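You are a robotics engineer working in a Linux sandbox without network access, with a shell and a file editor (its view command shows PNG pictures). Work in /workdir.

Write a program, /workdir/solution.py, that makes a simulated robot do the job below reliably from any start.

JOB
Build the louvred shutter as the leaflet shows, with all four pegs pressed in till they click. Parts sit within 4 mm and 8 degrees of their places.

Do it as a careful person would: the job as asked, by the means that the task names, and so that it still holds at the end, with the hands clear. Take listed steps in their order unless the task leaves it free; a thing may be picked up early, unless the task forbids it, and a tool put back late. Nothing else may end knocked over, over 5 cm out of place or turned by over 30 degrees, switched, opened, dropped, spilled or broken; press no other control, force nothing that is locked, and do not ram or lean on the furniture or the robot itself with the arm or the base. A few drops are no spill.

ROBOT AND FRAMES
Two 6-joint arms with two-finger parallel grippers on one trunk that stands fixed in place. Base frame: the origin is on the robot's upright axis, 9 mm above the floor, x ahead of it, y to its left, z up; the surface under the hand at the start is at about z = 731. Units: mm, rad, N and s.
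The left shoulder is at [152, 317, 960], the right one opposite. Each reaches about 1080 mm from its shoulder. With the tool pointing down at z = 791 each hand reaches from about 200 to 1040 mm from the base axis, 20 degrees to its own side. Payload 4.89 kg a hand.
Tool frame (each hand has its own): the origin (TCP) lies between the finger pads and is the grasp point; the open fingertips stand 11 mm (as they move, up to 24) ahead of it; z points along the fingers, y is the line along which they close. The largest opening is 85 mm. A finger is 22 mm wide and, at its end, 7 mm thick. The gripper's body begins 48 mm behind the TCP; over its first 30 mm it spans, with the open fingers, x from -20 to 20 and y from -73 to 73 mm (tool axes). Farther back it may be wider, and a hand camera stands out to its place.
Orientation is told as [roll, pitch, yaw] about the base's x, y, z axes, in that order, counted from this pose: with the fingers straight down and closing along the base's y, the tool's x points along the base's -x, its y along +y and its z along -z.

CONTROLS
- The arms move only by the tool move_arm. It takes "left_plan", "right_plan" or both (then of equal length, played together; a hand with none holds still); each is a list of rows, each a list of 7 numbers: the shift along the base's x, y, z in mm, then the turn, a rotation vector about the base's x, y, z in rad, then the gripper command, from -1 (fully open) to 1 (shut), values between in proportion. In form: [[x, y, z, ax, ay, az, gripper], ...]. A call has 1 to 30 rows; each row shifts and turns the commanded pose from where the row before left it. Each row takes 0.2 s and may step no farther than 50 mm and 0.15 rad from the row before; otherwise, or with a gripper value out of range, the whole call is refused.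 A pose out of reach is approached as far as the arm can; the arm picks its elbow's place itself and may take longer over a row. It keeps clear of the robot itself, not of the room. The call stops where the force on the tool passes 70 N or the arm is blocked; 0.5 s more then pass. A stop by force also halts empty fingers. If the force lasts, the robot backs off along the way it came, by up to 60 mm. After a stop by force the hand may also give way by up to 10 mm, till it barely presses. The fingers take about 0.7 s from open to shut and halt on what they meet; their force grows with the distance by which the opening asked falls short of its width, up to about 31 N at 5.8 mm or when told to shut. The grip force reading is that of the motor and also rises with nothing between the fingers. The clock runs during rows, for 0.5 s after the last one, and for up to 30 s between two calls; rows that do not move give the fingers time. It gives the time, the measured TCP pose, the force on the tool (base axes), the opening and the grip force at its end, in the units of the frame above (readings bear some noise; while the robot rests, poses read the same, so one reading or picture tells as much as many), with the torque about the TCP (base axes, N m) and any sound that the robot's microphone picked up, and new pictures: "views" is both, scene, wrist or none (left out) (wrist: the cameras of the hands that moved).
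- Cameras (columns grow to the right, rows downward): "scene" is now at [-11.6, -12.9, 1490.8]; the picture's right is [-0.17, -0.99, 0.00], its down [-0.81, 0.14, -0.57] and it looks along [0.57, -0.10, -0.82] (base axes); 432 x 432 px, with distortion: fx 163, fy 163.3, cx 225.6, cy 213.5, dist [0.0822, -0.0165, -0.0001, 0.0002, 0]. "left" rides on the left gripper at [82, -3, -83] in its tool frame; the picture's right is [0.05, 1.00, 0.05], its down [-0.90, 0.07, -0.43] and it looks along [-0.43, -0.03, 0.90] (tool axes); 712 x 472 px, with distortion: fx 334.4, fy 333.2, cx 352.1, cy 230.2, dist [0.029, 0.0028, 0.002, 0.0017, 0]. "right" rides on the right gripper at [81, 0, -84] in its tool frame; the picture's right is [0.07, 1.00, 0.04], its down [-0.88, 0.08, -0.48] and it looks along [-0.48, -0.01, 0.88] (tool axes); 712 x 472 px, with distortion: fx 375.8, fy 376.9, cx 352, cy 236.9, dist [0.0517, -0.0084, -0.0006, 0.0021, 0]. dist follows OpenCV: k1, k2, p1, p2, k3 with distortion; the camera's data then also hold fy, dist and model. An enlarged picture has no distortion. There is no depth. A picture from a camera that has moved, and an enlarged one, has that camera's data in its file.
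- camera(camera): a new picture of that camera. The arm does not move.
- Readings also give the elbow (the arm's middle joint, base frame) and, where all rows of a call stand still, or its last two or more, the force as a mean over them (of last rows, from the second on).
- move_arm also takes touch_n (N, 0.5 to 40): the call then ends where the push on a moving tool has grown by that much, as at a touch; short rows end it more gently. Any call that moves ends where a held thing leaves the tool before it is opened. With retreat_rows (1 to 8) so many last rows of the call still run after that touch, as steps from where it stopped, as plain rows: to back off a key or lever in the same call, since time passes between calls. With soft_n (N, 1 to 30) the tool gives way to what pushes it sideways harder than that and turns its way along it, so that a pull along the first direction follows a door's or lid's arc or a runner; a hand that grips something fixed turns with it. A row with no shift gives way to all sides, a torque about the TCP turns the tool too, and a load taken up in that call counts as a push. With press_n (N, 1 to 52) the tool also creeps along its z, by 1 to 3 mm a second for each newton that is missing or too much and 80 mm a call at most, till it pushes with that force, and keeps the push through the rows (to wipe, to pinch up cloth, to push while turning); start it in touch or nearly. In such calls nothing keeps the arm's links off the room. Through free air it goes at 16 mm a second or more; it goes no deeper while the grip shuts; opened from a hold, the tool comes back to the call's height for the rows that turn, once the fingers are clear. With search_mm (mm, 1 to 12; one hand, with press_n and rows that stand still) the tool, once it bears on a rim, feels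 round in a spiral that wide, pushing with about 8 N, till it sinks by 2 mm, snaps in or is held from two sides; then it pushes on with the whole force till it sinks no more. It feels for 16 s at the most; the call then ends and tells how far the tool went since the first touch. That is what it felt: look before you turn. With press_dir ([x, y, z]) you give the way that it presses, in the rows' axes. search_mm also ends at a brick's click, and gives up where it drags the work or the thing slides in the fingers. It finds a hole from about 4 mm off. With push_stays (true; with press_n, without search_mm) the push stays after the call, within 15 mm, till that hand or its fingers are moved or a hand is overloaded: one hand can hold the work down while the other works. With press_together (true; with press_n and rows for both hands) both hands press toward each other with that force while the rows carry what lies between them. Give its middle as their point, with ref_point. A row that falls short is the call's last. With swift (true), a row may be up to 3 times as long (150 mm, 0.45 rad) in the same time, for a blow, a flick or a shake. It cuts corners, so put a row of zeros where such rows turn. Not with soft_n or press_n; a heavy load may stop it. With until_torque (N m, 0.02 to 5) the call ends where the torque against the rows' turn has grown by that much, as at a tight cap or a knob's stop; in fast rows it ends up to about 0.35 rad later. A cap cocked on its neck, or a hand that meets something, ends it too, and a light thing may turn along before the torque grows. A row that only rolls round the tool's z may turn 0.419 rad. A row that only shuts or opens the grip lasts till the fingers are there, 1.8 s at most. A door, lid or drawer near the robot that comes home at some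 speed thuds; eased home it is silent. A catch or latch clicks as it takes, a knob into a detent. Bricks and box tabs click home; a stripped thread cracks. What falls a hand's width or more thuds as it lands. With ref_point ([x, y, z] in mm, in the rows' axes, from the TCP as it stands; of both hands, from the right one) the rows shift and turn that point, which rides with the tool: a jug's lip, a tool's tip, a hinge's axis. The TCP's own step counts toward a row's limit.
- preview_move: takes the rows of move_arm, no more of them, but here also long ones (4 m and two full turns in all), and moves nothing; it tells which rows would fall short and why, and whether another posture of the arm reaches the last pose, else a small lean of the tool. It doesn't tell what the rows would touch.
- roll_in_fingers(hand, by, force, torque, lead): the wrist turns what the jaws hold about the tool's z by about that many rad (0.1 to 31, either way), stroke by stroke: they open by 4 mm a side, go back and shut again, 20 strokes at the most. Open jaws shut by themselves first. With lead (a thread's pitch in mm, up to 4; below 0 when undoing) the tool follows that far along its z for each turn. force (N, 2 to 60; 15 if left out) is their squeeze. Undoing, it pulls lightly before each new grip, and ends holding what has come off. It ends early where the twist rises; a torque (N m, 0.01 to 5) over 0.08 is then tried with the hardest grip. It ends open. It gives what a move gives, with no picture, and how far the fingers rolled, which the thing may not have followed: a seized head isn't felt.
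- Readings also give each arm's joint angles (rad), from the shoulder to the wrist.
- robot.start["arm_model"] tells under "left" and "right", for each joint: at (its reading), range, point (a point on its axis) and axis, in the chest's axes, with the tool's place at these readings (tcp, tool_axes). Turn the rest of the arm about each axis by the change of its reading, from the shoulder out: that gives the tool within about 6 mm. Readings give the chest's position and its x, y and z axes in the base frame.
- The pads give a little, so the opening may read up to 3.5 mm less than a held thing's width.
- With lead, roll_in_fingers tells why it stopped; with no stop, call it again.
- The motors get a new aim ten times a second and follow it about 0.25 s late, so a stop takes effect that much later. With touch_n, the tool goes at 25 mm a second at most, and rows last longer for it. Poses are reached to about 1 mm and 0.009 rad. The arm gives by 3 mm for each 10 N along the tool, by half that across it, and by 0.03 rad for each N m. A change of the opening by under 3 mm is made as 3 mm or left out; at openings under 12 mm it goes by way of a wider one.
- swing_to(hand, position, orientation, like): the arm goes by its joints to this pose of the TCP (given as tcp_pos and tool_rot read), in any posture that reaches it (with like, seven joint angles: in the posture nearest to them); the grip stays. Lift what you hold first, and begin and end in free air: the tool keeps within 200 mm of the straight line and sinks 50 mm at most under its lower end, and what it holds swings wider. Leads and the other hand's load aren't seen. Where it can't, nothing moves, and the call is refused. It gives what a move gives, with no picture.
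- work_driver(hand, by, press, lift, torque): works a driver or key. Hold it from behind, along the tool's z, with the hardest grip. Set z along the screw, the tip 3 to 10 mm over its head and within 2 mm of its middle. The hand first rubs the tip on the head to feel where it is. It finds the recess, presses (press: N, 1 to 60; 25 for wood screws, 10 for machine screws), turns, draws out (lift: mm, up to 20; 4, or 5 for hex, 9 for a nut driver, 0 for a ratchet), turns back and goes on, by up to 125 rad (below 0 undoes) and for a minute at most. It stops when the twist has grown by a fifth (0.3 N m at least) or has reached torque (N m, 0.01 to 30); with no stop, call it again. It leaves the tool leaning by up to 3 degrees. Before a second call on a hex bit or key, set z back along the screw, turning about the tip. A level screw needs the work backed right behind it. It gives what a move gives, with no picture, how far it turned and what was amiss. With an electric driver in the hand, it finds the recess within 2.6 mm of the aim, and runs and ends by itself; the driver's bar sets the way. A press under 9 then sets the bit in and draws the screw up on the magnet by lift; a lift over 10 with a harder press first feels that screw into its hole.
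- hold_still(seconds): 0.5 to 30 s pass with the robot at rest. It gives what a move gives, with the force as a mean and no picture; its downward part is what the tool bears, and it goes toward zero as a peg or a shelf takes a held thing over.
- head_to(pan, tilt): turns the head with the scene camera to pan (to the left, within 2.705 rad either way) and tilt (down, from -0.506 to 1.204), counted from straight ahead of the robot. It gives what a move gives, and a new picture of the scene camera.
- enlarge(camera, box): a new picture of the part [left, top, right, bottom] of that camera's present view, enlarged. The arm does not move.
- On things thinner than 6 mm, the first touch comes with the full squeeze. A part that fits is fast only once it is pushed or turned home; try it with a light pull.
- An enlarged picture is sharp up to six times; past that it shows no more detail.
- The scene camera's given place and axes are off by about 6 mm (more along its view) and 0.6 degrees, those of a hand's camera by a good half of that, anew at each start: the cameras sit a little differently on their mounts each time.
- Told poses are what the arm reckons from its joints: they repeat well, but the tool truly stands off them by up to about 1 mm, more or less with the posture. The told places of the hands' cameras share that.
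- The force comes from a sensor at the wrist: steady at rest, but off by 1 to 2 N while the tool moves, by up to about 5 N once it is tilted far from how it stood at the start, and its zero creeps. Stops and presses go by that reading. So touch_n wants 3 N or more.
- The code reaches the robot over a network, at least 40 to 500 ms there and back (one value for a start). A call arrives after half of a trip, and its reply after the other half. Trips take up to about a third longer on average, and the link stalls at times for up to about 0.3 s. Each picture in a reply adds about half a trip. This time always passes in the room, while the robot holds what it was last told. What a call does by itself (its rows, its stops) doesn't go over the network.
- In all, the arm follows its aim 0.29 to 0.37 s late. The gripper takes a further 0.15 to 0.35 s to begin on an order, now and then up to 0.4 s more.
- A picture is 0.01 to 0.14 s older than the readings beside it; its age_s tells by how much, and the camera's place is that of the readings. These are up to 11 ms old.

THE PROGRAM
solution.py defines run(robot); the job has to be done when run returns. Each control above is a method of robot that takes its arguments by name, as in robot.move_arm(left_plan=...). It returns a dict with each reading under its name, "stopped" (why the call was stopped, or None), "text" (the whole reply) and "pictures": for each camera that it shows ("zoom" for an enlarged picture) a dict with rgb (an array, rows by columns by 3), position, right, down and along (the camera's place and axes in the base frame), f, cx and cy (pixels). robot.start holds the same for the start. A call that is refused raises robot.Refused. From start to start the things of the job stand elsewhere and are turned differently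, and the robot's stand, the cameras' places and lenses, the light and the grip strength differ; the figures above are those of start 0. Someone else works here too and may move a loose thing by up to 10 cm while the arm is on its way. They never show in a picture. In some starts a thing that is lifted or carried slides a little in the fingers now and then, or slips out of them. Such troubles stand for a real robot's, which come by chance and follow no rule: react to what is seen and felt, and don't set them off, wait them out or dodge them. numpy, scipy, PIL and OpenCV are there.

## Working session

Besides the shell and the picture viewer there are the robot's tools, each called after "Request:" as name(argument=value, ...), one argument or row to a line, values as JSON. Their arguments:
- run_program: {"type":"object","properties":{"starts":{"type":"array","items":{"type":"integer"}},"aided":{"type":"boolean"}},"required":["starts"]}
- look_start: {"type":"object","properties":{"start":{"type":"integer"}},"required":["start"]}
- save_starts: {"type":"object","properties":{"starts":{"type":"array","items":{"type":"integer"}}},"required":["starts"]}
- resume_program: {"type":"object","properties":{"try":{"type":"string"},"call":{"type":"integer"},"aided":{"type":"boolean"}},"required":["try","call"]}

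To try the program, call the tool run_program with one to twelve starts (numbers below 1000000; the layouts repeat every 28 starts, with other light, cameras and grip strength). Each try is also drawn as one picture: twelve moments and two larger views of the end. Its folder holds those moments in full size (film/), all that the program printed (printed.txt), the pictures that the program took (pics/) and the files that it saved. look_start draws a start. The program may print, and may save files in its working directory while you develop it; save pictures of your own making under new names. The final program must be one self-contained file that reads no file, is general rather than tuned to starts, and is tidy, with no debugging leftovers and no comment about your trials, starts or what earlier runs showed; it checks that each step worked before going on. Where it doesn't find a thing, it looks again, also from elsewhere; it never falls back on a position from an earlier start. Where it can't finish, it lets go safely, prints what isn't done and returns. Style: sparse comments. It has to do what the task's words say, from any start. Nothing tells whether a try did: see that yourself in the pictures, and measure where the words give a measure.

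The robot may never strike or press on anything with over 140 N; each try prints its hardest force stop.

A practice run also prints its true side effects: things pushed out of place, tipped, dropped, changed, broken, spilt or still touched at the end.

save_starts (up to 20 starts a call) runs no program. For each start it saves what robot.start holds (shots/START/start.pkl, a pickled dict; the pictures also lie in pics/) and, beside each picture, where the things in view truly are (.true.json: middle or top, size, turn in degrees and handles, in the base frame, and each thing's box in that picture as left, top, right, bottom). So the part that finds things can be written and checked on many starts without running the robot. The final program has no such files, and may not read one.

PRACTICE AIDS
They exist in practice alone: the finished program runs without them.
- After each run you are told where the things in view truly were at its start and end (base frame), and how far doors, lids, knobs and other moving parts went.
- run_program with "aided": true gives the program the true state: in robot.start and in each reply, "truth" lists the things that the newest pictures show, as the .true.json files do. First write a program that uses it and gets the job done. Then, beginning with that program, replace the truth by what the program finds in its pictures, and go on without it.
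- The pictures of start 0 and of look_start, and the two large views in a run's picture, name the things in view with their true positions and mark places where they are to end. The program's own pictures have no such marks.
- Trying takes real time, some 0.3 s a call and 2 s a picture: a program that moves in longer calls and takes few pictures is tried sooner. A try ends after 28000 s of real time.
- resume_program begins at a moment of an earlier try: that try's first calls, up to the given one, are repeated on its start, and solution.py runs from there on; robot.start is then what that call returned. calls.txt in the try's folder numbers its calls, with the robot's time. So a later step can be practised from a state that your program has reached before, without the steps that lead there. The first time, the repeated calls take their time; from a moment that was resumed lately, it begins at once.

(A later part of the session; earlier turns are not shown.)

```bash
cd /workdir && cat src/50_seeing.py src/55_grasps.py
```

```text
# ------------------------------------------------------------------ seeing

def harmonics(angle, signed):
    return np.stack([f(n * angle) for n in ((1, 3) if signed else (2, 4)) for f in (np.cos, np.sin)], -1) * (0.8, 0.8, 0.6, 0.6)


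def edge_field(image, colour):
    """Strength and direction of edges: those that lead out of a colour, or any if none is given."""
    values = colour(image)[..., None] if colour else np.log(image + 20)
    gx, gy = (ndimage.gaussian_filter(values, (1, 1, 0), order) for order in ((0, 1, 0), (1, 0, 0)))
    if colour:
        strength = np.hypot(gx, gy)
        return harmonics(np.arctan2(-gy, -gx)[..., 0], True) * strength / np.hypot(strength, 0.15)
    gx, gy = (g - ndimage.gaussian_filter(g, (1.5, 1.5, 0)) for g in (gx, gy))
    double = ndimage.gaussian_filter(np.stack([(gx * gx - gy * gy).sum(-1), 2 * (gx * gy).sum(-1)], -1), (0.7, 0.7, 0))
    return harmonics(heading(double) / 2, False) * (length(double) / (length(double) + 0.0015))[..., None]


def sweep(views, shape, stances, centre, half, cell, block=400, apart=30, others=(), by_colour=True):
    """Slides the shape, in each stance, over a level area. Gives (score, pose) of the best places."""
    eye, count = at(views[0].pose), np.maximum(np.ceil(2 * np.ones(2) * half / block), 1).astype(int)
    colour = shape.colour if by_colour else None
    side = np.ceil(2 * np.ones(2) * half / count / cell).astype(int)
    reach = max(length(box.corners()).max() for box in shape.boxes)
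    slant = (length((centre - eye)[:2]) + np.max(half)) / (eye[2] - centre[2])
    pad = int(reach * np.hypot(1, min(slant, 1.5)) / cell) + 3
    origin = centre - cell * np.r_[side * count / 2 + pad, 0]
    columns, rows = side * count + 2 * pad
    ground = origin + cell * np.stack([*np.meshgrid(np.arange(columns), np.arange(rows)), np.zeros((rows, columns))], -1)
    field, best_margin = np.zeros((rows, columns, 4), np.float32), np.zeros((rows, columns))
    for view in views:
        pixels = view.project(ground)
        margin = ndimage.distance_transform_cdt(np.pad(view.sees(ground, others), 1))[1:-1, 1:-1]
        smooth = cv2.GaussianBlur(view.image, None, max(0.4 * cell / view.pixel_mm(centre), 0.5))
        use = margin > np.maximum(best_margin, 2)
        field[use], best_margin[use] = edge_field(view.sample(pixels, smooth), colour)[use], margin[use]

    def dropped(points):
        return (eye + (points - eye) * ((centre[2] - eye[2]) / np.minimum(points[:, 2] - eye[2], -1))[:, None])[:, :2]

    scores = np.zeros((count[1] * side[1], count[0] * side[0]), np.float32)
    choice = np.zeros(scores.shape, int)
    for i, j in grid(range(count[0]), range(count[1])).astype(int) * side:
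        window = np.ascontiguousarray(field[j:j + side[1] + 2 * pad, i:i + side[0] + 2 * pad])
        middle = origin[:2] + cell * (np.array((i, j)) + side / 2 + pad)
        here = np.s_[j:j + side[1], i:i + side[0]]
        for k, stance in enumerate(stances if window.any() else ()):
            pose = shift((*middle, 0)) @ stance
            p, along, out = np.swapaxes(shape.outline(place(inv(pose), eye)), 0, 1)
            spots, normals = edge_normals(lambda q: dropped(place(pose, q)), p, along, out)
            spots = np.clip((spots - middle) / cell + pad, 0, 2 * pad).round().astype(int)
            low, high = spots.min(0), spots.max(0)
            kernel = np.zeros((*(high - low + 1)[::-1], 4), np.float32)
            np.add.at(kernel, tuple((spots - low).T[::-1]), harmonics(heading(normals), colour) / len(p))
            score = cv2.matchTemplate(window[low[1]:high[1] + side[1], low[0]:high[0] + side[0]], kernel, cv2.TM_CCORR)
            choice[here][score > scores[here]] = k
            scores[here] = np.maximum(scores[here], score)
    peaks = np.argwhere((scores == ndimage.maximum_filter(scores, int(2 * apart / cell) | 1)) & (scores > 0.1))
    peaks = sorted(peaks, key=lambda ji: -scores[tuple(ji)])[:80]
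    return [(scores[j, i], shift(ground[j + pad, i + pad] * (1, 1, 0)) @ stances[choice[j, i]]) for j, i in peaks]


def edge_normals(project, points, along, out):
    spots = project(points)
    normals = unit(project(points + 0.2 * along) - spots)[:, ::-1] * (1, -1)
    return spots, normals * np.sign((normals * (project(points + 0.2 * out) - spots)).sum(-1, keepdims=True))


class Match:
    """Where a view shows the edges of a shape that is expected within reach mm of a pose."""

    def __init__(self, view, shape, pose, reach, others=()):
        edges = shape.outline(place(inv(pose), at(view.pose)))
        for sideways in (-1.5, 1.5):
            edges = edges[view.sees(place(pose, edges[:, 0] + sideways * edges[:, 2]), others)]
        self.view, self.points, self.outward, self.sought = view, edges[:, 0], edges[:, 2], len(edges)
        spots, self.normals = edge_normals(lambda q: view.project(place(pose, q)), *np.swapaxes(edges, 0, 1))
        self.scale = np.maximum(view.depth(place(pose, self.points)), 20) / view.focal[0]
        pitch = np.maximum(reach / self.scale / 8, 0.5)
        steps = np.arange(-14, 15)
        across = (pitch[:, None] * self.normals)[:, None, None]
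        lines = spots[:, None, None] + across * steps[:, None] + across[..., ::-1] * (1, -1) * np.arange(-2, 3)[:, None, None]
        profile = view.sample(lines).mean(1)
        slope = length(ndimage.gaussian_filter1d(profile, 1, 1, 1))
        contrast = np.maximum(slope - ndimage.uniform_filter1d(slope, 15, 1), 0) / (length(profile) + 20)
        merit = contrast / (contrast + 0.03) * (slope == ndimage.maximum_filter1d(slope, 3, 1))
        if shape.colour:
            inside = shape.colour(profile)
            inside = np.exp(2 * (inside - inside.max(1, keepdims=True))) if shape.colour is white else inside
            step = np.roll(inside, 3, 1) - np.roll(inside, -3, 1) * (0.6 if shape.colour is teal else 1)
            merit *= np.clip(step + 0.6 * (shape.colour is reddish), 0, 1)
        k = np.argmax((merit * np.exp(-(steps / 10) ** 2))[:, 4:-4], 1) + 4
        n = np.arange(len(k))
        before, peak, after = slope[n, k - 1], slope[n, k], slope[n, k + 1]
        fine = np.clip(0.5 * (after - before) / np.maximum(2 * peak - before - after, 1e-6), -0.5, 0.5)
        self.pixels = spots + self.normals * (pitch * (steps[k] + fine))[:, None]
        self.trust = ramp(merit[n, k], 0.1, 0.35) * view.inside(self.pixels)
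        self.blur = 0.25 + 0.35 * self.scale

    def misses(self, pose, camera=None):
        """Distances from the found edges, in units of their accuracy."""
        return ((self.view.project(place(pose, self.points), camera) - self.pixels) * self.normals).sum(-1) * self.scale / self.blur

    def agreeing(self, pose, camera=None):
        return self.trust * np.exp(-(self.misses(pose, camera) / 2) ** 2)


def solve(misses, trust, spread, start, softness):
    """Robust least squares with a prior of the given spread around zero."""
    x = start.copy()
    for _ in range(4):
        r = misses(x)
        J = np.stack([(misses(x + 0.001 * step) - r) / 0.001 for step in np.diag(spread)], 1)
        w = 0.2 * trust / (1 + (r / softness) ** 2) ** 2
        x -= spread * np.linalg.solve(J.T @ (w[:, None] * J) + np.eye(len(x)), J.T @ (w * r) + x / spread)
    return x


def fit(views, shape, pose, spread, reach=6, others=()):
    """Lays the shape on its edges. The spread tells how far it may be off, along and about its own axes.

    Gives the pose and the share of its visible outline that the views confirm, marked down for each end that they don't.
    """
    spread, d = np.array(spread, float), np.zeros(6)
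    for width in np.geomspace(max(reach, 1.2), 1.2, 3 + (reach > 3) + (reach > 8)):
        matches = [Match(view, shape, nudged(pose, d), width, others) for view in views]
        if sum(m.sought for m in matches) < 12:
            return pose, 0.0
        d = solve(lambda x: np.concatenate([m.misses(nudged(pose, x)) for m in matches]),
                  np.concatenate([m.trust for m in matches]), spread, d,
                  np.maximum(width / np.concatenate([m.blur for m in matches]), 2.5))
    pose = nudged(pose, d)
    support = np.concatenate([m.agreeing(pose) for m in matches]).mean()
    matches = [Match(view, shape, pose, 3.5, others) for view in views if shape.ends]
    for end in shape.ends:
        trust = np.concatenate([m.trust[m.outward @ end > 0.3] for m in matches])
        support *= np.interp(trust.mean(), (0.1, 0.4), (0.5, 1)) if len(trust) > 2 else 1
    return pose, support


def sliding(shape, normal, play, wobble=0.6):
    """The spread of a shape that can slide and turn on a plane, given by its normal in the shape's axes."""
    across = abs(normal) > 0.7
    levers = length(np.cross(np.eye(3)[:, None], shape.hull)).max(1)
    spread = np.r_[np.where(across, 0.6, play), np.where(across, play, wobble) / levers]
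    return spread * (1, 1, 1, 1, 1, FIXED if shape is PEG else 1)


def distinct(shape, found):
    """Of (merit, pose) pairs, those that do not lie in a better one."""
    kept = []
    for merit, pose in sorted(found, key=lambda f: -f[0]):
        if all(box.distance(at(pose)) > 6 for _, other in kept for box in Part(shape, other).boxes()):
            kept.append((merit, pose))
    return kept


def best_fit(views, shape, poses, spread, reach, others=(), enough=1):
    best = None, 0.0
    for pose in poses:
        best = max(fit(views, shape, pose, spread, reach, others), best, key=lambda found: found[1])
        if best[1] > enough:
            break
    return best


def adjust_mount(sightings, frame, frame_spread, mount_spread):
    """The frame pose and the camera's correction that explain all (view, fitted pose) pairs, and the least support."""
    matches = [Match(view, FRAME, pose, 1.2) for view, pose in sightings]
    spread = np.r_[frame_spread, mount_spread]
    x = np.zeros(12)
    for softness in (200, 6, 3):
        x = solve(lambda x: np.concatenate([m.misses(nudged(frame, x), nudged(m.view.told, x[6:])) for m in matches]),
                  0.3 * np.concatenate([m.trust for m in matches]), spread, x, softness)
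    frame = nudged(frame, x)
    return frame, x[6:], min(m.agreeing(frame, nudged(m.view.told, x[6:])).sum() / max(m.sought, 1) for m in matches)


def stands_out(views, pose, others):
    """Near 1 where a peg's outline encloses something redder than what lies on every side of it."""
    view = min(views, key=lambda v: length(v.project(at(pose)) / v.size - 0.5))
    p, _, out = np.swapaxes(PEG.outline(place(inv(pose), at(view.pose))), 0, 1)
    seen = view.sees(place(pose, p - 2 * out), others)
    if seen.sum() < 20:
        return 0.0
    p, out = p[seen], out[seen]
    inner, *outer = (view.sample(view.project(place(pose, p + k * out))) for k in (-2, 2.5, 6))
    redder = np.clip((reddish(inner) - reddish(np.array(outer))) / 0.4, -1, 1).mean(0)
    sides = np.maximum(out @ out[::4].T, 0) ** 4
    return ramp((redder @ sides / sides.sum(0)).min(), -0.3, 0.9) * ramp(inner[:, 0], 25, 50).mean()


def peg_hints(views, table, centre, half, others):
    """Gives (merit, pose) of what looks like a lying or standing peg."""
    lying = flat_pose((0, 0, table + 12), np.radians(np.arange(0, 360, 15))) @ turn(Y, np.pi / 2)
    found = []
    for shape, stances, level in ((PEG, lying, 12), (KNOB, [shift((0, 0, table + 31))], 43)):
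        hits = sweep(views, shape, stances, np.r_[centre[:2], table + level], half, 1.5, 260, 10, others)
        hits = sorted(((score * stands_out(views, pose, others), pose) for score, pose in hits), key=lambda h: -h[0])
        for merit, pose in hits[:10]:
            pose, support = fit(views, PEG, pose, (2, 2, 2, 0.15, 0.15, FIXED), 2, others)
            found.append((support * np.sqrt(merit * stands_out(views, pose, others)), pose))
    return found


def level_grid(centre, half, cell):
    return centre + np.stack(np.meshgrid(*(np.arange(-h, h, cell) for h in np.ones(2) * half), 0.0), -1)[:, :, 0]


def specks(view, centre, half, others):
    """Gives (merit, point) of small things that stand out from a level, whatever their colour. Grain and seams don't."""
    ends = (14 * turn(Z, np.arange(12) * np.pi / 12)[:, :2, 0]).round().astype(int)
    strokes = [cv2.line(np.zeros((29, 29), np.uint8), (14 + end).tolist(), (14 - end).tolist(), 1) for end in ends]

    def jutting(values):
        return np.min([cv2.morphologyEx(values, cv2.MORPH_TOPHAT, stroke) for stroke in strokes], 0)

    ground = level_grid(centre, half, 2)
    shade = cv2.GaussianBlur(np.log(view.sample(view.project(ground)) + 20), None, 0.8)
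    merit = jutting(cv2.GaussianBlur(np.minimum(length(jutting(shade) + jutting(-shade)), 0.5), None, 3))
    peaks = (merit == ndimage.maximum_filter(merit, 15)) & (merit > 0.14) & view.sees(ground, others)
    return list(zip(merit[peaks], ground[peaks]))


def peg_close_up(view, centre, half, others):
    """The most peg-like thing near a point: its pose, but for its distance, and its merit."""
    lying = flat_pose(centre[2] * Z, np.radians(np.arange(0, 360, 7.5))) @ turn(Y, np.pi / 2)
    best = None, 0.0
    for by_colour, (shape, stances) in itertools.product((False, True), ((PEG, lying), (KNOB, [shift((centre[2] - 12) * Z)]))):
        for _, pose in sweep([view], shape, stances, centre, half, 0.6, 100, 2, others, by_colour)[:3]:
            pose, support = fit([view], PEG, pose, (8, 8, 8, 0.25, 0.25, FIXED), 2, others)
            merit = support * (0.7 + 0.3 * stands_out([view], pose, others))
            best = max(best, (pose, merit), key=lambda b: b[1])
    return best


def patches(views, colour, centre, half, others):
    """Middles of the areas of a colour on a level, largest first."""
    ground = level_grid(centre, half, 3)
    mask = np.any([view.sees(ground, others) & (colour(view.sample(view.project(ground))) > 0.8) for view in views], 0)
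    labels, count = ndimage.label(ndimage.binary_dilation(mask, iterations=7))
    groups = sorted((ground[mask & (labels == k + 1)] for k in range(count)), key=len, reverse=True)
    return [np.percentile(group, (2, 98), axis=0).mean(0) for group in groups if len(group) > 40]


def surplus(view, colour, known):
    """1 where a picture shows the colour and no known box accounts for it, -1 where it shows another."""
    covered = np.zeros(view.image.shape[:2], np.uint8)
    for box in known:
        if view.depth(box.corners()).min() > 20:
            cv2.fillConvexPoly(covered, cv2.convexHull(view.project(box.corners()).round().astype(np.int32)), 1)
    covered = cv2.dilate(covered, np.ones((5, 5), np.uint8))
    return np.where(colour(view.image) > 0.5, 1 - 0.9 * covered, -ramp(view.image.max(-1), 10, 40)).astype(np.float32)


def fill_silhouettes(views, shape, centre, known, others, rng):
    """Poses, in any attitude above a point of the table, in which the shape covers most surplus colour."""
    cell, size = 3, np.array((140, 140, 40))
    origin = centre - cell * np.r_[size[:2] / 2, 2]
    voxels = origin + cell * np.moveaxis(np.indices(size, np.float32), 0, -1)
    values = np.stack([view.sample(view.project(voxels), surplus(view, shape.colour, known)) * view.sees(voxels, others)
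                       for view in views], -1)
    values[voxels[..., 2] < centre[2]] = -2
    for box in others:
        low, high = np.clip((np.percentile(box.corners(), (0, 100), axis=0) - origin) / cell + 1, 0, size).astype(int)
        near = tuple(map(slice, low, high))
        values[near][box.distance(voxels[near]) < 0] = -0.7
    half = shape.boxes[0].half
    body = grid(*((np.arange(n) + 0.5) * 2 / n - 1 for n in np.ceil(half ** 0.6 / 1.1 - 1).astype(int))) * half
    laid = turn(Z, np.pi / 2 * half.argmax())
    eyes = np.array([at(view.pose) for view in views])

    def poses(u):
        return flat_pose(u[:, :3], u[:, 3]) @ turn(Y, u[:, 4]) @ turn(X, u[:, 5]) @ laid

    def cover(T):
        index = np.clip(((place(T, body) - origin) / cell).round().astype(int), 0, size - 1)
        areas = abs(unit(eyes - at(T)[:, None]) @ T[:, :3, :3]) @ (half.min() / half)
        return (values[tuple(np.moveaxis(index, -1, 0))].mean(1) * areas).mean(1)

    odds = np.maximum(values.mean(-1), 1e-3).ravel().astype(float) ** 3
    found = []
    for _ in range(5):
        u = np.c_[voxels.reshape(-1, 3)[rng.choice(len(odds), 3000, p=odds / odds.sum())], rng.normal(0, (9, 0.15, 9), (3000, 3))]
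        for heat in np.geomspace(1, 0.05, 22):
            u = u[np.argsort(-cover(poses(u)))[:60]]
            u = np.r_[u, np.repeat(u, 10, 0) + heat * rng.normal(0, (12, 12, 10, 0.12, 0.1, 0.6), (600, 6)) * rng.random((600, 1))]
        found.append(poses(u[:1]))
    return [T[0] for T in found if cover(T)[0] > 0.1]


# ------------------------------------------------------------------- grasps

def pinches(face, width, tilts, offsets, depths, sides=(1,), rolls=(0,), cost=0):
    """Tool poses, costs and widths for gripping, across its x, a face that looks along its z."""
    tilt, offset, depth, side, roll = grid(np.radians(tilts), offsets, depths, sides, np.radians(rolls)).T
    advance = (depth - 11 * abs(np.sin(tilt))) / np.cos(tilt) - fingertip(width)
    attitudes = turn(Y, roll) @ turn(X, tilt) @ turn(Z, side * np.pi / 2) @ DOWN
    costs = cost + (offset / 45) ** 2 + 2.5 * (1 - depth / depths[0]) + 50 * abs(roll)
    return face @ shift(np.outer(offset, Y)) @ attitudes @ shift(np.outer(advance, Z)), costs, np.full(len(costs), width)


def upward(poses):
    """The steepest way that runs along the pads."""
    closing = poses[..., :3, 1]
    return 60 * unit(Z - closing[..., 2:] * closing)


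class Kind:
    """How a kind of part is gripped and brought home.

    It goes in with a grip as wide as the first grasps; the others only serve to hand it over. Shorts are the
    distances from its seat at which it may be let go, and marks are points by which its place in the hand shows.
    """

    def __init__(self, name, shape, seats, flips, grasps, shorts, hover, marks):
        self.name, self.shape, self.seats, self.flips = name, shape, seats, flips
        self.grasps, self.costs, self.widths = map(np.concatenate, zip(*grasps))
        self.width = self.widths[0]
        self.shorts, self.hover, self.marks = np.array(shorts), hover, marks

    def way_out(self, seat, goals):
        return np.maximum(self.hover - goals[..., 2, 3:], 30) * seat[:3, 2]


PEG_LENGTH = 38
HALF_TURNS = turn(np.array((0 * Z, X, Y, Z)), np.pi)
SLATS = Kind("slat", SLAT, SLAT_SEATS, HALF_TURNS,
             [pinches(shift(20 * Z), 6, range(-70, 71, 10), (-70, -45, -20, 0, 20, 45, 70), (22, 12)),
              pinches(axes_pose(3 * X, Z, X), 40, (-40, -20, 0, 20, 40), (-70, -45, -20, 20, 45, 70), (8, 5, 3.5))],
             shorts=(1.5, 10, 18, 26, 31), hover=55, marks=((0, -88, 20), (0, 88, 20)))
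STRIPS = Kind("strip", STRIP, STRIP_SEATS, HALF_TURNS,
              [pinches(axes_pose(6 * Z, Y, Z), 40, range(-40, 41, 10), range(-60, 61, 15), (7, 4.5)),
               pinches(axes_pose(6 * Z, Y, Z), 40, (-20, 0, 20), (-50, -25, 0, 25, 50), (8, 6.5), rolls=(-14, -8, 8, 14)),
               pinches(axes_pose(20 * Y, Z, Y), 12, (-40, -20, 0, 20, 40), (-70, -45, -20, 20, 45, 70), (22, 13))],
              shorts=(1, 2, 3), hover=14, marks=((-100, 0, 6), (100, 0, 6)))
PEGS = Kind("peg", PEG, shift(HOLES + 7 * Z), headings(0, 15),
            [pinches(axes_pose(21 * Z, Y, Z), 16, range(-50, 51, 10), (0,), (14, 12)),
             pinches(axes_pose((8, 0, 11.5), -Y, X), 16, range(25, 70, 5), (0,), (14.5, 12.5), (-1, 1)),
             pinches(axes_pose((8, 0, 15.5), -Y, X), 16, range(25, 70, 10), (0,), (14.5, 12.5), (-1, 1), cost=4),
             pinches(axes_pose(13 * Z, -Y, X), 16, range(25, 70, 10), (0,), (4.5, 3), (-1, 1), rolls=(7.5, 15)),
             pinches(axes_pose(12 * Z, -Y, X), 16, range(-45, 31, 15), (0, -8), (5, 3), (-1, 1), rolls=(0, 7.5), cost=10),
             pinches(axes_pose(-19 * Z, Y, -Z), 8, range(-40, 41, 20), (0,), (14, 11)),
             pinches(axes_pose(-12 * Z, -Y, X), 8, range(-48, 25, 18), (0,), (4.5, 3), (-1, 1), rolls=(7.5, 15)),
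             pinches(axes_pose((4, 0, -12), -Y, X), 8, range(-48, 25, 8), (0,), (10.5, 8.5), (-1, 1)),
             pinches(axes_pose(8 * X, Z, X), PEG_LENGTH, (0,), (-6, -3, 0, 3, 6), (14.5, 12, 10), cost=12)],
            shorts=(6, 12, 15), hover=31, marks=((0, 0, -19), (0, 0, 19)))
KINDS = SLATS, STRIPS, PEGS
PRESS_TILTS = np.radians(np.arange(-50, 51, 10))
PRESSES = shift(19 * Z) @ turn(Y, PRESS_TILTS) @ DOWN @ shift(np.outer(10.5 * np.sign(PRESS_TILTS), X) - fingertip(0) * Z)
SLIDES = np.array([shift((x, 0, 15 + z)) @ turn(Y, a) @ shift(-15 * Z) for x, z, a in grid((-8, 0, 8), (0, 7), (-0.3, -0.15, 0, 0.15, 0.3))])
PROBES = np.sqrt(np.arange(14))[:, None] * turn(Z, 2.4 * np.arange(14))[:, :3, 0]
HANDOVER = 25
HANDLES = {FRAME: pinches(shift((148, 0, 46)), 24, (-30, 0, 30), (-40, 0, 40), (14,), (-1, 1)),
           RACK: pinches(axes_pose((0, 68, 24), Y, Z), 12, (-30, 0, 30), range(-108, 109, 36), (11,), (-1, 1))}
```

```bash
cd /workdir && cat src/60_robot.py src/70_bench.py
```

```text
# ------------------------------------------------------------------- robot

class Camera:
    def __init__(self, robot, name, hands, hand=None):
        self.robot, self.name, self.hands, self.hand = robot, name, hands, hand
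        self.lens = View(robot.start["pictures"][name])
        self.bracket = inv(hand.pose) @ self.lens.told if hand else None
        self.mount = np.zeros(6)

    def told(self):
        return self.hand.pose @ self.bracket if self.hand else self.lens.told

    def view(self, reply, key):
        view = View(reply["pictures"][key])
        view.pose = nudged(view.told, self.mount)
        view.blinds = [box for hand in self.hands for box in hand.blinds()]
        return view

    def look(self):
        return self.view(self.robot.camera(camera=self.name), self.name)

    def enlarge(self, middle, share):
        half = self.lens.size / 2 * np.clip(share, 1 / 6, 1)
        middle = np.clip(middle, half, self.lens.size - half)
        box = np.r_[middle - half, middle + half].tolist()
        return self.view(self.robot.enlarge(camera=self.name, box=box), "zoom")

    def zoom(self, points, margin):
        """A picture that shows the points with a margin in mm."""
        pose = nudged(self.told(), self.mount)
        around = np.reshape(points, (-1, 1, 3)) + margin * np.r_[pose[:3, :2].T, -pose[:3, :2].T]
        pixels = np.clip(self.lens.project(around.reshape(-1, 3), pose), 0, self.lens.size)
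        share = (np.ptp(pixels, axis=0) / self.lens.size).max()
        return self.look() if share > 0.9 else self.enlarge((pixels.min(0) + pixels.max(0)) / 2, share)

    def frames(self, points, opening):
        """Whether points, given in the tool's axes, show in this hand camera."""
        pose = nudged(self.bracket, self.mount)
        return self.lens.inside(self.lens.project(points, pose), 25) & ~hidden(points, at(pose), hand_boxes(opening), 1)


class Hand:
    def __init__(self, robot, name, side, hands):
        self.robot, self.name = robot, name
        self.linkage = Linkage(side, (60, 420 * side, 960))
        self.read(robot.start)
        self.camera = Camera(robot, name, hands, self)
        self.asked = WIDEST
        self.touched = False
        self.load = self.hold = self.width = self.lost_at = self.way_out = None

    def read(self, reply):
        self.pose = shift(reply[self.name + "_tcp_pos"])
        self.pose[:3, :3] = Rotation.from_euler("xyz", reply[self.name + "_tool_rot"]).as_matrix() @ DOWN[:3, :3]
        self.opening = reply[self.name + "_opening"]
        self.force = np.array(reply[self.name + "_contact_force"], float)

    def arm_boxes(self, pose):
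        return [Box(shift(centre), np.full(3, 0.8 * radius)) for centre, radius in zip(*self.linkage.spheres(pose))]

    def blinds(self):
        return [box.moved(self.pose) for box in hand_boxes(self.opening)] + self.arm_boxes(self.pose)

    def carried(self):
        return Part(self.load, self.pose @ self.hold).boxes() if self.load else []

    def bulk(self):
        return self.blinds() + self.carried() + [CAMERA_BODY.moved(self.pose)]

    def gap(self, poses, opening, boxes, laden=False):
        """The room that hand and arm would have at each pose, less a margin."""
        points, radii = hand_spheres(opening)
        if laden and self.load:
            load = place(self.hold, self.load.hull)
            points, radii = np.r_[points, load], np.r_[radii, np.zeros(len(load))]
        joints, girths = self.linkage.spheres(poses)
        return np.minimum(clearance(place(poses, points), 1.1 * radii + 0.4, boxes), clearance(joints, girths + 12, boxes))

    def play(self, poses, rest=0, **options):
        """Moves through the poses, one row each, and gives the last reply."""
        poses = np.concatenate([self.pose[None], poses])
        poses = np.concatenate([poses, np.repeat(poses[-1:], rest, 0)])
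        rows = np.c_[(*step_between(poses[:-1], poses[1:]), np.full(len(poses) - 1, 1 - 2 * self.asked / WIDEST))].round(6)
        for first in range(0, len(rows), 30):
            reply = self.robot.move_arm(**{self.name + "_plan": rows[first:first + 30].tolist()}, **options)
            self.read(reply)
            if self.load and (self.opening < self.width - 4.5 or "left the tool" in (reply["stopped"] or "")):
                self.load, self.lost_at = None, at(self.pose)
                raise Setback("a part slipped from the fingers")
            if reply["stopped"]:
                break
        return reply

    def line(self, target, pace=30, rest=0, **options):
        move, rotation = step_between(self.pose, target)
        move, rotation = move.round(), rotation * (length(rotation) > 0.006)  # the arm takes no finer steps
        count = int(max(length(move), 250 * length(rotation)) / pace) + 1
        share = np.arange(1, count + 1)[:, None] / count
        return self.play(stepped(self.pose, share * move, share * rotation), rest, **options)

    def feel(self, target, force=4):
        """Moves gently till something is touched, and gives the distance that was left."""
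        self.touched = bool(self.line(target, 4, touch_n=force)["stopped"])
        return length(at(target) - at(self.pose))

    def jaws(self, opening):
        self.asked = min(opening, WIDEST)
        self.play(self.pose[None], 1)

    def take(self, part, width):
        self.load, self.hold, self.width, self.lost_at = part.shape, inv(self.pose) @ part.pose, width, None
        self.hold[1, 3] = 0

    def release(self, extra):
        self.load = None
        self.jaws(self.width + extra)

    def back_out(self):
        way, self.way_out = self.way_out, None
        if way is not None:
            self.line(shift(way) @ self.pose, 12)


# ------------------------------------------------------------ getting about

USUAL_TABLE = 740


class Bench:
    """The robot, what it knows of the table, and how it gets about there."""

    def __init__(self, robot):
        self.robot = robot
        self.hands = []
        self.hands += [Hand(robot, "left", 1, self.hands), Hand(robot, "right", -1, self.hands)]
        self.scene = Camera(robot, "scene", self.hands)
        self.bearing = robot.start["head pan, tilt"][0]
        self.table = USUAL_TABLE
        self.frame = None
        self.fixtures, self.loose, self.doubted = {}, [], {}
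        self.built = []  # posed in the frame's axes
        self.hauled = {}
        self.setbacks = 0
        self.rng = np.random.default_rng(0)

    def parts(self, *but):
        standing = [part for part in (self.frame, *self.fixtures.values(), *self.loose) if part and part not in but]
        return standing + [Part(part.shape, self.frame.pose @ part.pose) for part in self.built if part not in but]

    def boxes(self, *but):
        return [box for part in self.parts(*but) for box in part.boxes()]

    def obstacles(self, *but):
        return self.boxes(*but) + [Box.between((300, -2000, 0), (2000, 2000, self.table))]

    def other(self, hand):
        return self.hands[hand is self.hands[0]]

    def laden(self):
        return [hand for hand in self.hands if hand.load]

    def varied(self, costs):
        """Costs with some chance mixed in after setbacks, so that a bad choice isn't repeated."""
        return costs * (1 + 0.25 * max(self.setbacks - 1, 0) * self.rng.random(np.shape(costs)))

    def dither(self):
        return np.clip(self.setbacks - 1, 0, 4) * self.rng.uniform(-0.4, 0.4, 3) * (1, 1, 0)

    def way_to(self, hand, target):
        """The room to spare on the lowest free way to a pose, and the poses along it."""
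        linkage = hand.linkage
        boxes = self.obstacles() + self.other(hand).bulk()
        ends = linkage.posture(np.array([hand.pose, target]))
        routes = []
        for height, farthest in ((0, 2000), (130, 2000), (200, 2000), (200, 620), (300, 620), (240, 500), (380, 500)):
            lifted = np.maximum(ends, np.r_[-9, 0, self.table + height, -9, -9, -9])
            drawn_in = np.minimum(lifted, np.r_[9, farthest, 2000, 9, 9, 9])
            poses = linkage.route([ends[0], lifted[0], *drawn_in, lifted[1], ends[1]])
            from_ends = np.minimum(length(at(poses) - at(hand.pose)), length(at(poses) - at(target)))
            gaps = hand.gap(poses, max(hand.opening, hand.asked), boxes, True)
            excess = (gaps - np.minimum(0.2 * from_ends, 25)).min()
            if linkage.spare_reach(poses[1:], max(STEEPEST, *linkage.raised(ends)) + 0.05, 0.1).min() > -8:
                routes.append((excess, poses))
                if excess > min(gaps[0] - 2, gaps[-1] - 2, 5):
                    break
        return max(routes, key=lambda r: r[0], default=(-np.inf, None))

    def travel(self, hand, target, rest=1):
        excess, poses = self.way_to(hand, target)
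        if excess < -12:
            raise Setback("no free way for the arm")
        reply = hand.play(paced(poses, 30 if hand.load else 45), rest)
        if reply["stopped"] or length(at(hand.pose) - at(target)) > 6:
            raise Setback(reply["stopped"] or "the arm fell short")

    def park(self, hand):
        side = hand.linkage.side
        home = hand.linkage.pose(np.array((0.5 * self.bearing + side * 0.75, 500, self.table + 210, 0, 0, 0)))
        if length(at(home) - at(hand.pose)) > 40:
            self.travel(hand, home, 0)

    def go(self, hand, target, opening=WIDEST):
        if not self.other(hand).load:
            self.park(self.other(hand))
        hand.asked = 0 if hand.load else opening
        self.travel(hand, target)

    def attitudes(self, hand, point, angles):
        """Tool orientations near a point, for rows of pitch, lean and roll."""
        pan = hand.linkage.posture(shift(point) @ DOWN)[0]
        return turn(Z, pan) @ turn(Y, angles[:, 0]) @ turn(X, angles[:, 1]) @ turn(Z, angles[:, 2]) @ DOWN

    def viewpoint(self, hand, target, distance, sight, roll):
        """The cost and pose of a look at a point along about the given line of sight."""
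        linkage, bracket = hand.linkage, hand.camera.bracket
        staying = self.other(hand).bulk() if self.other(hand).load else []
        angles = grid(np.arange(-0.9, 0.7, 0.15), np.arange(-0.9, 1.0, 0.15), np.arange(-2.8, 2.9, 0.4))
        poses, ray = self.attitudes(hand, target, angles), bracket[:3, :3] @ unit((0, -0.15, 1))
        poses[:, :3, 3] = target - place(poses, at(bracket) + distance * ray)
        costs = length(poses[:, :3, :3] @ ray - unit(sight)) + 0.05 * length(angles[:, :2])
        costs += 0.05 * abs(angles[:, 2] - linkage.posture(hand.pose)[5]) if roll is None else 0.4 * abs(angles[:, 2] - roll)
        screens = [box for box in self.boxes() + staying if box.distance(target) > 0]
        costs = self.varied(costs + 0.2) + 0.5 * hidden(at(poses @ bracket), target, screens)
        costs[linkage.spare_reach(poses) < 3] = np.inf
        for best in np.array_split(np.argsort(costs), 8):
            free = hand.gap(poses[best], hand.opening if hand.load else WIDEST, self.obstacles() + staying, True) > 25
            for k in best[free][:24:6]:
                if np.isinf(costs[k]) or not staying or self.way_to(hand, poses[k])[0] > -5:
                    return costs[k], poses[k]
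        return np.inf, hand.pose

    def peer(self, target, distance, sight=-Z, roll=None, hands=None):
        """Brings the better placed hand's camera to bear on a point, and gives that camera."""
        options = [(*self.viewpoint(hand, target, distance, sight, roll), hand) for hand in hands or self.laden() or self.hands]
        cost, pose, hand = min(options, key=lambda o: o[0] + length(at(o[1]) - at(o[2].pose)) / 3000)
        if np.isinf(cost):
            raise OutOfSight("no view of the place")
        self.go(hand, pose)
        return hand.camera

    def overview(self):
        """Enlarged scene pictures of the table's width."""
        for hand in self.hands:
            if not hand.load:
                self.park(hand)
        lens = self.scene.lens
        return [self.scene.enlarge(lens.centre + lens.focal * (x, 0), 0.5 * lens.focal[0] / lens.size[0])
                for x in (-0.63, -0.21, 0.21, 0.63)]
```

```bash
cd /workdir && cat src/75_scout.py
```

```text
# ----------------------------------------------------------- finding things

class Scout(Bench):
    def above(self, point, height):
        return np.r_[point[:2], self.table + height]

    def middle(self, height):
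        return self.above((830, 830 * np.sin(self.bearing)), height)

    def over_frame(self, points):
        return (abs(place(inv(self.frame.pose), points)[..., :2]) < (160, 120)).all(-1)

    def of_kind(self, shape):
        return [part for part in self.loose if part.shape is shape]

    def open_seats(self, kind):
        taken = [at(part.pose) for part in self.built if part.shape is kind.shape]
        return [seat for seat in kind.seats if all(length(at(seat) - spot) > 10 for spot in taken)]

    def missing(self, shape):
        return {SLAT: 8, STRIP: 2, PEG: 4}[shape] - sum(part.shape is shape for part in self.parts())

    def note(self, shape, found, least):
        """Keeps the best of some (pose, support) pairs as loose parts."""
        best = distinct(shape, [(support, pose) for pose, support in found if support > least])
        self.loose += [Part(shape, pose) for _, pose in best[:max(self.missing(shape), 0)]]

    def spot_frame(self, views):
        hits = sweep(views, FRAME, headings(self.table, 4, 180), self.middle(45), (260, 600), 7, 1200, 60)
        guesses = [pose @ turn(Z, a) for _, pose in hits[:2] for a in (0, np.pi)]
        return best_fit(views, FRAME, guesses, (15, 15, 10, 0.01, 0.01, 0.05), 12)

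    def find_frame(self):
        """Turns the head till the frame shows, and gives the pictures that show it."""
        for swing, tilt in ((0, 0.76), (0.4, 0.7), (-0.4, 0.7), (0, 0.95), (0, 0.55)):
            self.bearing = self.robot.start["head pan, tilt"][0] + swing
            self.scene.lens = View(self.robot.head_to(pan=self.bearing, tilt=tilt)["pictures"]["scene"])
            views = self.overview()
            pose, support = self.spot_frame(views)
            if support > 0.45:
                self.frame = Part(FRAME, pose)
                return views
        raise Setback("the frame was not found")

    def find_leaflet(self):
        behind = at(self.frame.pose) + (230, 0, 130)
        views = [self.scene.zoom(behind, 450)]
        hits = sweep(views, LEAFLET, headings(self.frame.pose[2, 3], 4, 100), behind, 250, 10, 100, 60)
        pose, support = best_fit(views, LEAFLET, [p for _, p in hits[:3]], (20, 20, 2, FIXED, 0.01, 0.06), 20, self.frame.boxes())
        if support > 0.2:
            self.fixtures[LEAFLET] = Part(LEAFLET, pose)

    def calibrate(self, hand):
        """Learns how the hand's camera truly sits, from views of the frame."""
        sightings, pose = [], flat_pose(at(self.frame.pose), heading(self.frame.pose[:3, 0]))
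        for sight, roll in (((0, -0.3, -1), 1.6), ((0.2, 0, -1), 0), ((0.6, 0.3, -1), 0.3), ((0, 0.3, -1), -1.6), ((0.5, 0, -1), -2.7)):
            views = [self.peer(place(pose, RAIL_TOP * Z), 300, sight, roll, [hand]).look()]
            guesses = [p for rise in (-16, 0, 16)
                       for _, p in sweep(views, FRAME, headings(pose[2, 3] + rise, 1.5, 6, heading(pose[:3, 0])),
                                         place(pose, (44 + rise) * Z), 50, 4)[:1]]
            found, support = best_fit(views, FRAME, guesses, (10, 10, 15, 0.01, 0.01, 0.03), 10)
            if support > 0.5:
                sightings.append((views[0], found))
        if len(sightings) < 3:
            raise Setback("the frame did not show in the hand's camera")
        pose, mount, support = adjust_mount(sightings, pose, (30, 30, 30, FIXED, FIXED, 0.05), (3, 3, 6, 0.008, 0.008, 0.008))
        if support < 0.2:
            raise Setback("the views of the frame disagree")
        self.frame.pose, self.table, hand.camera.mount = pose, pose[2, 3], mount

    def survey(self):
        self.find_frame()
        self.find_leaflet()
        for hand in self.hands:
            self.calibrate(hand)
        views = self.overview()
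        seen, support = self.spot_frame(views)
        if support < 0.4 or length(at(seen) - at(self.frame.pose)) > 60:
            raise Setback("the cameras disagree about the frame")
        self.scene.mount = adjust_mount([(v, seen) for v in views], self.frame.pose, np.full(6, FIXED), (6, 6, 12, 0.012, 0.012, 0.012))[1]
        for view in views:
            view.pose = nudged(view.told, self.scene.mount)
        self.find_leaflet()
        self.spot_strips(views)

    def fit_frame(self, views, guesses, play, covered=()):
        others = self.boxes(self.frame, *self.built) + [box for hand in self.hands for box in hand.carried()] + list(covered)
        return best_fit(views, dressed(self.built), guesses, (play, play, 1, 0.002, 0.002, play / 150), 2 * play, others)

    def view_frame(self, spot=0, distance=290, sight=-Z, hands=None):
        """Looks down on the frame, which may have been moved. Gives the views and the frame's pose in them."""
        thought = self.frame.pose
        views = [self.peer(place(thought, (spot, 0, 70)), distance, thought[:3, :3] @ sight, hands=hands).look()]
        covered = [STRIP.boxes[0].moved(thought @ seat) for seat in self.open_seats(STRIPS) if not self.open_seats(SLATS)]
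        pose, support = self.fit_frame(views, [thought], 3, covered)
        if support < 0.8:
            hits = sweep(views, dressed(self.built), headings(self.table, 3, 150, heading(thought[:3, 0])), self.above(at(thought), 45), 130, 5)
            guesses = [hit @ shift(x * X) for _, hit in hits[:2] for x in (0, -30, 30, -60, 60)]
            moved = self.fit_frame(views, guesses, 3, covered)
            pose, support = moved if moved[1] > support + 0.06 else (pose, support)
        if support < 0.45:
            raise Setback("the frame is not where it was")
        self.frame.pose = flat_pose(self.above(at(pose), 0), heading(pose[:3, 0]))
        return views, pose

    def check_frame(self, views):
        """The frame's pose as a laden hand's views have it. They show little of it, so they only refine what is known."""
        pose, support = self.fit_frame(views, [self.frame.pose], 1.5)
        if support > 0.52 and length(at(pose) - at(self.frame.pose)) < 3:
            return pose
        if not self.setbacks:
            raise Setback("the frame does not show where it was")
        return self.frame.pose

    def find_board(self, views, shape, near):
        known = self.fixtures.get(shape)
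        others, spread = self.boxes(known), (5, 5, 0.5, FIXED, FIXED, 0.03)
        hits = sweep(views, shape, headings(self.table, 3), self.above(near, 20), 130, 3, 260, 8, others)
        pose, support = best_fit(views, shape, [p for _, p in hits[:6]] + ([known.pose] if known else []), spread, 5, others)
        if support > 0.3 and shape is RACK:
            pose, support = best_fit(views, shape, pose @ shift(np.outer(range(-45, 46, 9), X)), spread, 5, others)
        if support > 0.5:
            self.fixtures.setdefault(shape, Part(shape, pose)).pose = pose
        return support > 0.5

    def spot_strips(self, views):
        others = self.boxes(self.fixtures.get(TRAY))
        hits = distinct(STRIP, sweep(views, STRIP, headings(self.table + 24, 3, 180), self.middle(30), (300, 800), 4, 600, 25, others))
        self.note(STRIP, [fit(views, STRIP, pose, (6, 4, 3, 0.1, 0.01, 0.03), 6, others) for _, pose in hits[:6]], 0.5)
        near = [self.fixtures[TRAY]] if TRAY in self.fixtures else self.of_kind(STRIP)
        if near:
            self.find_board(views, TRAY, np.mean([at(part.pose) for part in near], 0))

    def check_tray(self, views):
        """Notes just where the tray is and where pegs stand on it, since the fingers pass close to them."""
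        if TRAY in self.fixtures and self.find_board(views, TRAY, at(self.fixtures[TRAY].pose)):
            self.forget(PEG)
            centre, others = self.above(at(self.fixtures[TRAY].pose), 43), self.boxes()
            hits = sweep(views, KNOB, [shift(self.above(0 * X, 31))], centre, 130, 1.5, 260, 10, others)
            self.note(PEG, [fit(views, KNOB, pose, (2, 2, 1, 0.01, 0.01, FIXED), 3, others) for _, pose in hits[:10]], 0.65)

    def spot_slats(self, near):
        centre = self.above(near, 35)
        views, others = [self.peer(centre + 25 * Z, 305).look()], self.boxes(self.fixtures.get(RACK))
        hits = distinct(SLAT, sweep(views, SLAT, headings(self.table + 30, 3, 180), centre, 200, 3, 80, 15, others))
        guesses = [pose for _, pose in hits if not self.over_frame(at(pose))][:12]
        lengthwise, spread = shift(np.outer((0, -9, 9, -18, 18, -27, 27), Y)), (4, 6, 0.3, 0.003, 0.03, 0.04)
        self.note(SLAT, [best_fit(views, SLAT, pose @ lengthwise, spread, 5, others, 0.7) for pose in guesses], 0.52)
        self.find_board(views, RACK, centre)

    def stray(self, views, shape, near):
        """The pose of a slat or strip that lies near a place in any way, or None."""
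        others = self.boxes()
        known = [box for part in self.parts() if part.shape.colour is shape.colour for box in part.boxes()]
        guesses = fill_silhouettes(views, shape, self.above(near, 0), known, others, self.rng)
        flat = turn(Y, np.pi / 2 * (shape is SLAT))
        for height, view in itertools.product((6, 26, 48), views[::2]):
            hits = sweep([view], shape, headings(self.table + height, 3, 180) @ flat, self.above(near, height), 150, 4, 300, 25, others)
            guesses += [pose for _, pose in hits[:1]]
        found = sorted((fit(views, shape, pose, (5, 5, 5, 0.1, 0.1, 0.1), 9, others) for pose in guesses), key=lambda f: -f[1])
        for pose, support in found:
            hull = place(pose, shape.hull)
            if support > 0.4 and np.mean([view.sees(hull, others) for view in views]) > 0.25 \
                    and clearance(hull[None], np.zeros(len(hull)), self.obstacles())[0] > (-14 if shape is SLAT else -3):
                return pose
        return None

    def hunt(self, shape, near):
        sights = np.array(((0.6, 0, -1), (0, 0.5, -1), (0, 0, -1), (0, -0.5, -1), (-0.65, 0, -1))) @ self.frame.pose[:3, :3].T
        views = [self.peer(self.above(near, 60), 290, sight).look() for sight in sights]
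        while self.missing(shape) > 0 and (pose := self.stray(views, shape, near)) is not None:
            self.loose.append(Part(shape, pose))

    def hunt_through(self, shape, places):
        tried = []
        for near in places:
            if self.missing(shape) > 0 and all(length((near - other)[:2]) > 90 for other in tried):
                tried.append(near)
                with contextlib.suppress(OutOfSight):
                    self.hunt(shape, near)

    def losses(self):
        return [hand.lost_at for hand in self.hands if hand.lost_at is not None]

    def find_slats(self):
        views = self.overview()
        if RACK in self.fixtures:
            self.spot_slats(at(self.fixtures[RACK].pose))
        for near in patches(views, teal, self.middle(35), (330, 800), self.boxes())[:2]:
            if not self.of_kind(SLAT) and not self.over_frame(near):
                self.spot_slats(near)
        blots = patches(views, teal, self.middle(20), (330, 800), self.boxes())
        self.hunt_through(SLAT, [*self.losses(), *blots[:3], at(self.frame.pose)])

    def find_strips(self):
        views = self.overview()
        count = len(self.loose)
        self.spot_strips(views)
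        self.loose, spotted = self.loose[:count], self.loose[count:]
        for strip in spotted:
            close = [self.peer(self.above(at(strip.pose), 55), 270, side * strip.pose[:3, 1] - Z).look() for side in (-0.35, 0.35)]
            ray = unit(at(strip.pose) - at(views[0].pose))
            guesses = [shift(k * ray) @ strip.pose @ turn(X, roll) for k in (0, -12, 12, 24) for roll in (0, -0.4, 0.4)]
            self.note(STRIP, [best_fit(close, STRIP, guesses, (5, 5, 5, 0.2, 0.03, 0.03), 8, self.boxes())], 0.62)
            self.check_tray(close)
        blots = patches(views, white, self.middle(20), (250, 700), self.boxes())
        self.hunt_through(STRIP, [*self.losses(), *(at(strip.pose) for strip in spotted), at(self.frame.pose), *blots[:3]])

    def could_be_peg(self, views, pose, others):
        seen = [Match(view, KNOB, pose, 1, others).sought / max(Match(view, KNOB, pose, 1).sought, 1) for view in views]
        return np.mean(seen) > 0.45 and place(pose, PEG.hull)[:, 2].min() > self.table - 4.5 and all(box.distance(head(pose)) > 3 for box in others)

    def confirm_peg(self, point):
        others = self.boxes()
        views = [self.peer(point, 230).zoom(point, 55)]
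        pose, merit = peg_close_up(views[0], point, 25, others)
        if merit < 0.4:
            return
        ray, lying = unit(at(pose) - at(views[0].pose)), pose[2, 2] < 0.7
        aside = unit(np.cross(pose[:3, 2], Z)) if lying else X
        views.append(self.peer(head(pose), 230, ray + np.copysign(0.6, aside[0]) * aside).zoom(at(pose), 55))
        on_its_head = shift(head(pose) + head(np.eye(4))) @ DOWN
        found = [best_fit(views, PEG, shift(np.outer(range(-36, 49, 6), ray)) @ stance, (6, 6, 6, tilt, tilt, FIXED), 4, others)
                 for stance, tilt in [(pose, 0.25), (on_its_head, 0.02)][:2 - lying]]
        for pose, support in sorted(found, key=lambda f: -f[1]):
            if support > 0.5 and self.could_be_peg(views, pose, others):
                across, axis = (X, pose[2, 2] * Z) if abs(pose[2, 2]) > 0.985 else (Z, pose[:3, 2])
                self.loose.append(Part(PEG, axes_pose(at(pose), across, axis)))
                return

    def peg_views(self, home):
        """Yields pictures in which to look for pegs, with the area of each, the likeliest first."""
        for near in *self.losses(), home:
            with contextlib.suppress(OutOfSight):
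                yield [self.peer(self.above(near, 60), 290).look()], near, 250
        yield self.overview(), self.middle(0), (330, 800)
        spots = place(flat_pose(self.above(at(self.frame.pose), 60), self.bearing), grid((-190, 0, 190), range(-690, 700, 230), (0,)))
        for near in sorted(spots, key=lambda spot: length(spot - home)):
            with contextlib.suppress(OutOfSight):
                yield [self.peer(near, 220).look()], near, 160

    def find_pegs(self):
        home, hints, tried = at(self.fixtures.get(TRAY, self.frame).pose), [], []

        def follow(least, most):
            for merit, point, eye in sorted(hints, key=lambda h: -h[0]):
                known = [box for part in self.parts() if part.shape is PEG for box in part.boxes()]
                beyond = point + 50 * unit(point - eye)
                fresh = all(length((point - other)[:2]) > 12 for other in tried) and not hidden(beyond[None], eye, known, 2)[0]
                if fresh and merit > least and most and self.missing(PEG) > 0:
                    most -= 1
                    tried.append(point)
                    with contextlib.suppress(OutOfSight):
                        self.confirm_peg(point)

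        hints += [(1, head(part.pose), head(part.pose) + Z) for part in self.doubted.get(PEG, ())]
        for views, centre, half in self.peg_views(home):
            eye, others = at(views[0].pose), self.boxes()
            hints += [(merit, head(pose), eye) for merit, pose in peg_hints(views, self.table, centre, half, others)]
            hints += [(0.8 * merit / (1 + (length(point - home) / 450) ** 4), point, eye)
                      for view in views for merit, point in specks(view, self.above(centre, 12), half, others)]
            follow(0.2, 6)
            if self.missing(PEG) <= 0:
                return
        follow(0.05, 25)

    def forget(self, shape):
        self.doubted[shape] = self.of_kind(shape) or self.doubted.get(shape, ())
        self.loose = [part for part in self.loose if part.shape is not shape]

    def find(self, shape):
        {SLAT: self.find_slats, STRIP: self.find_strips, PEG: self.find_pegs}[shape]()
```

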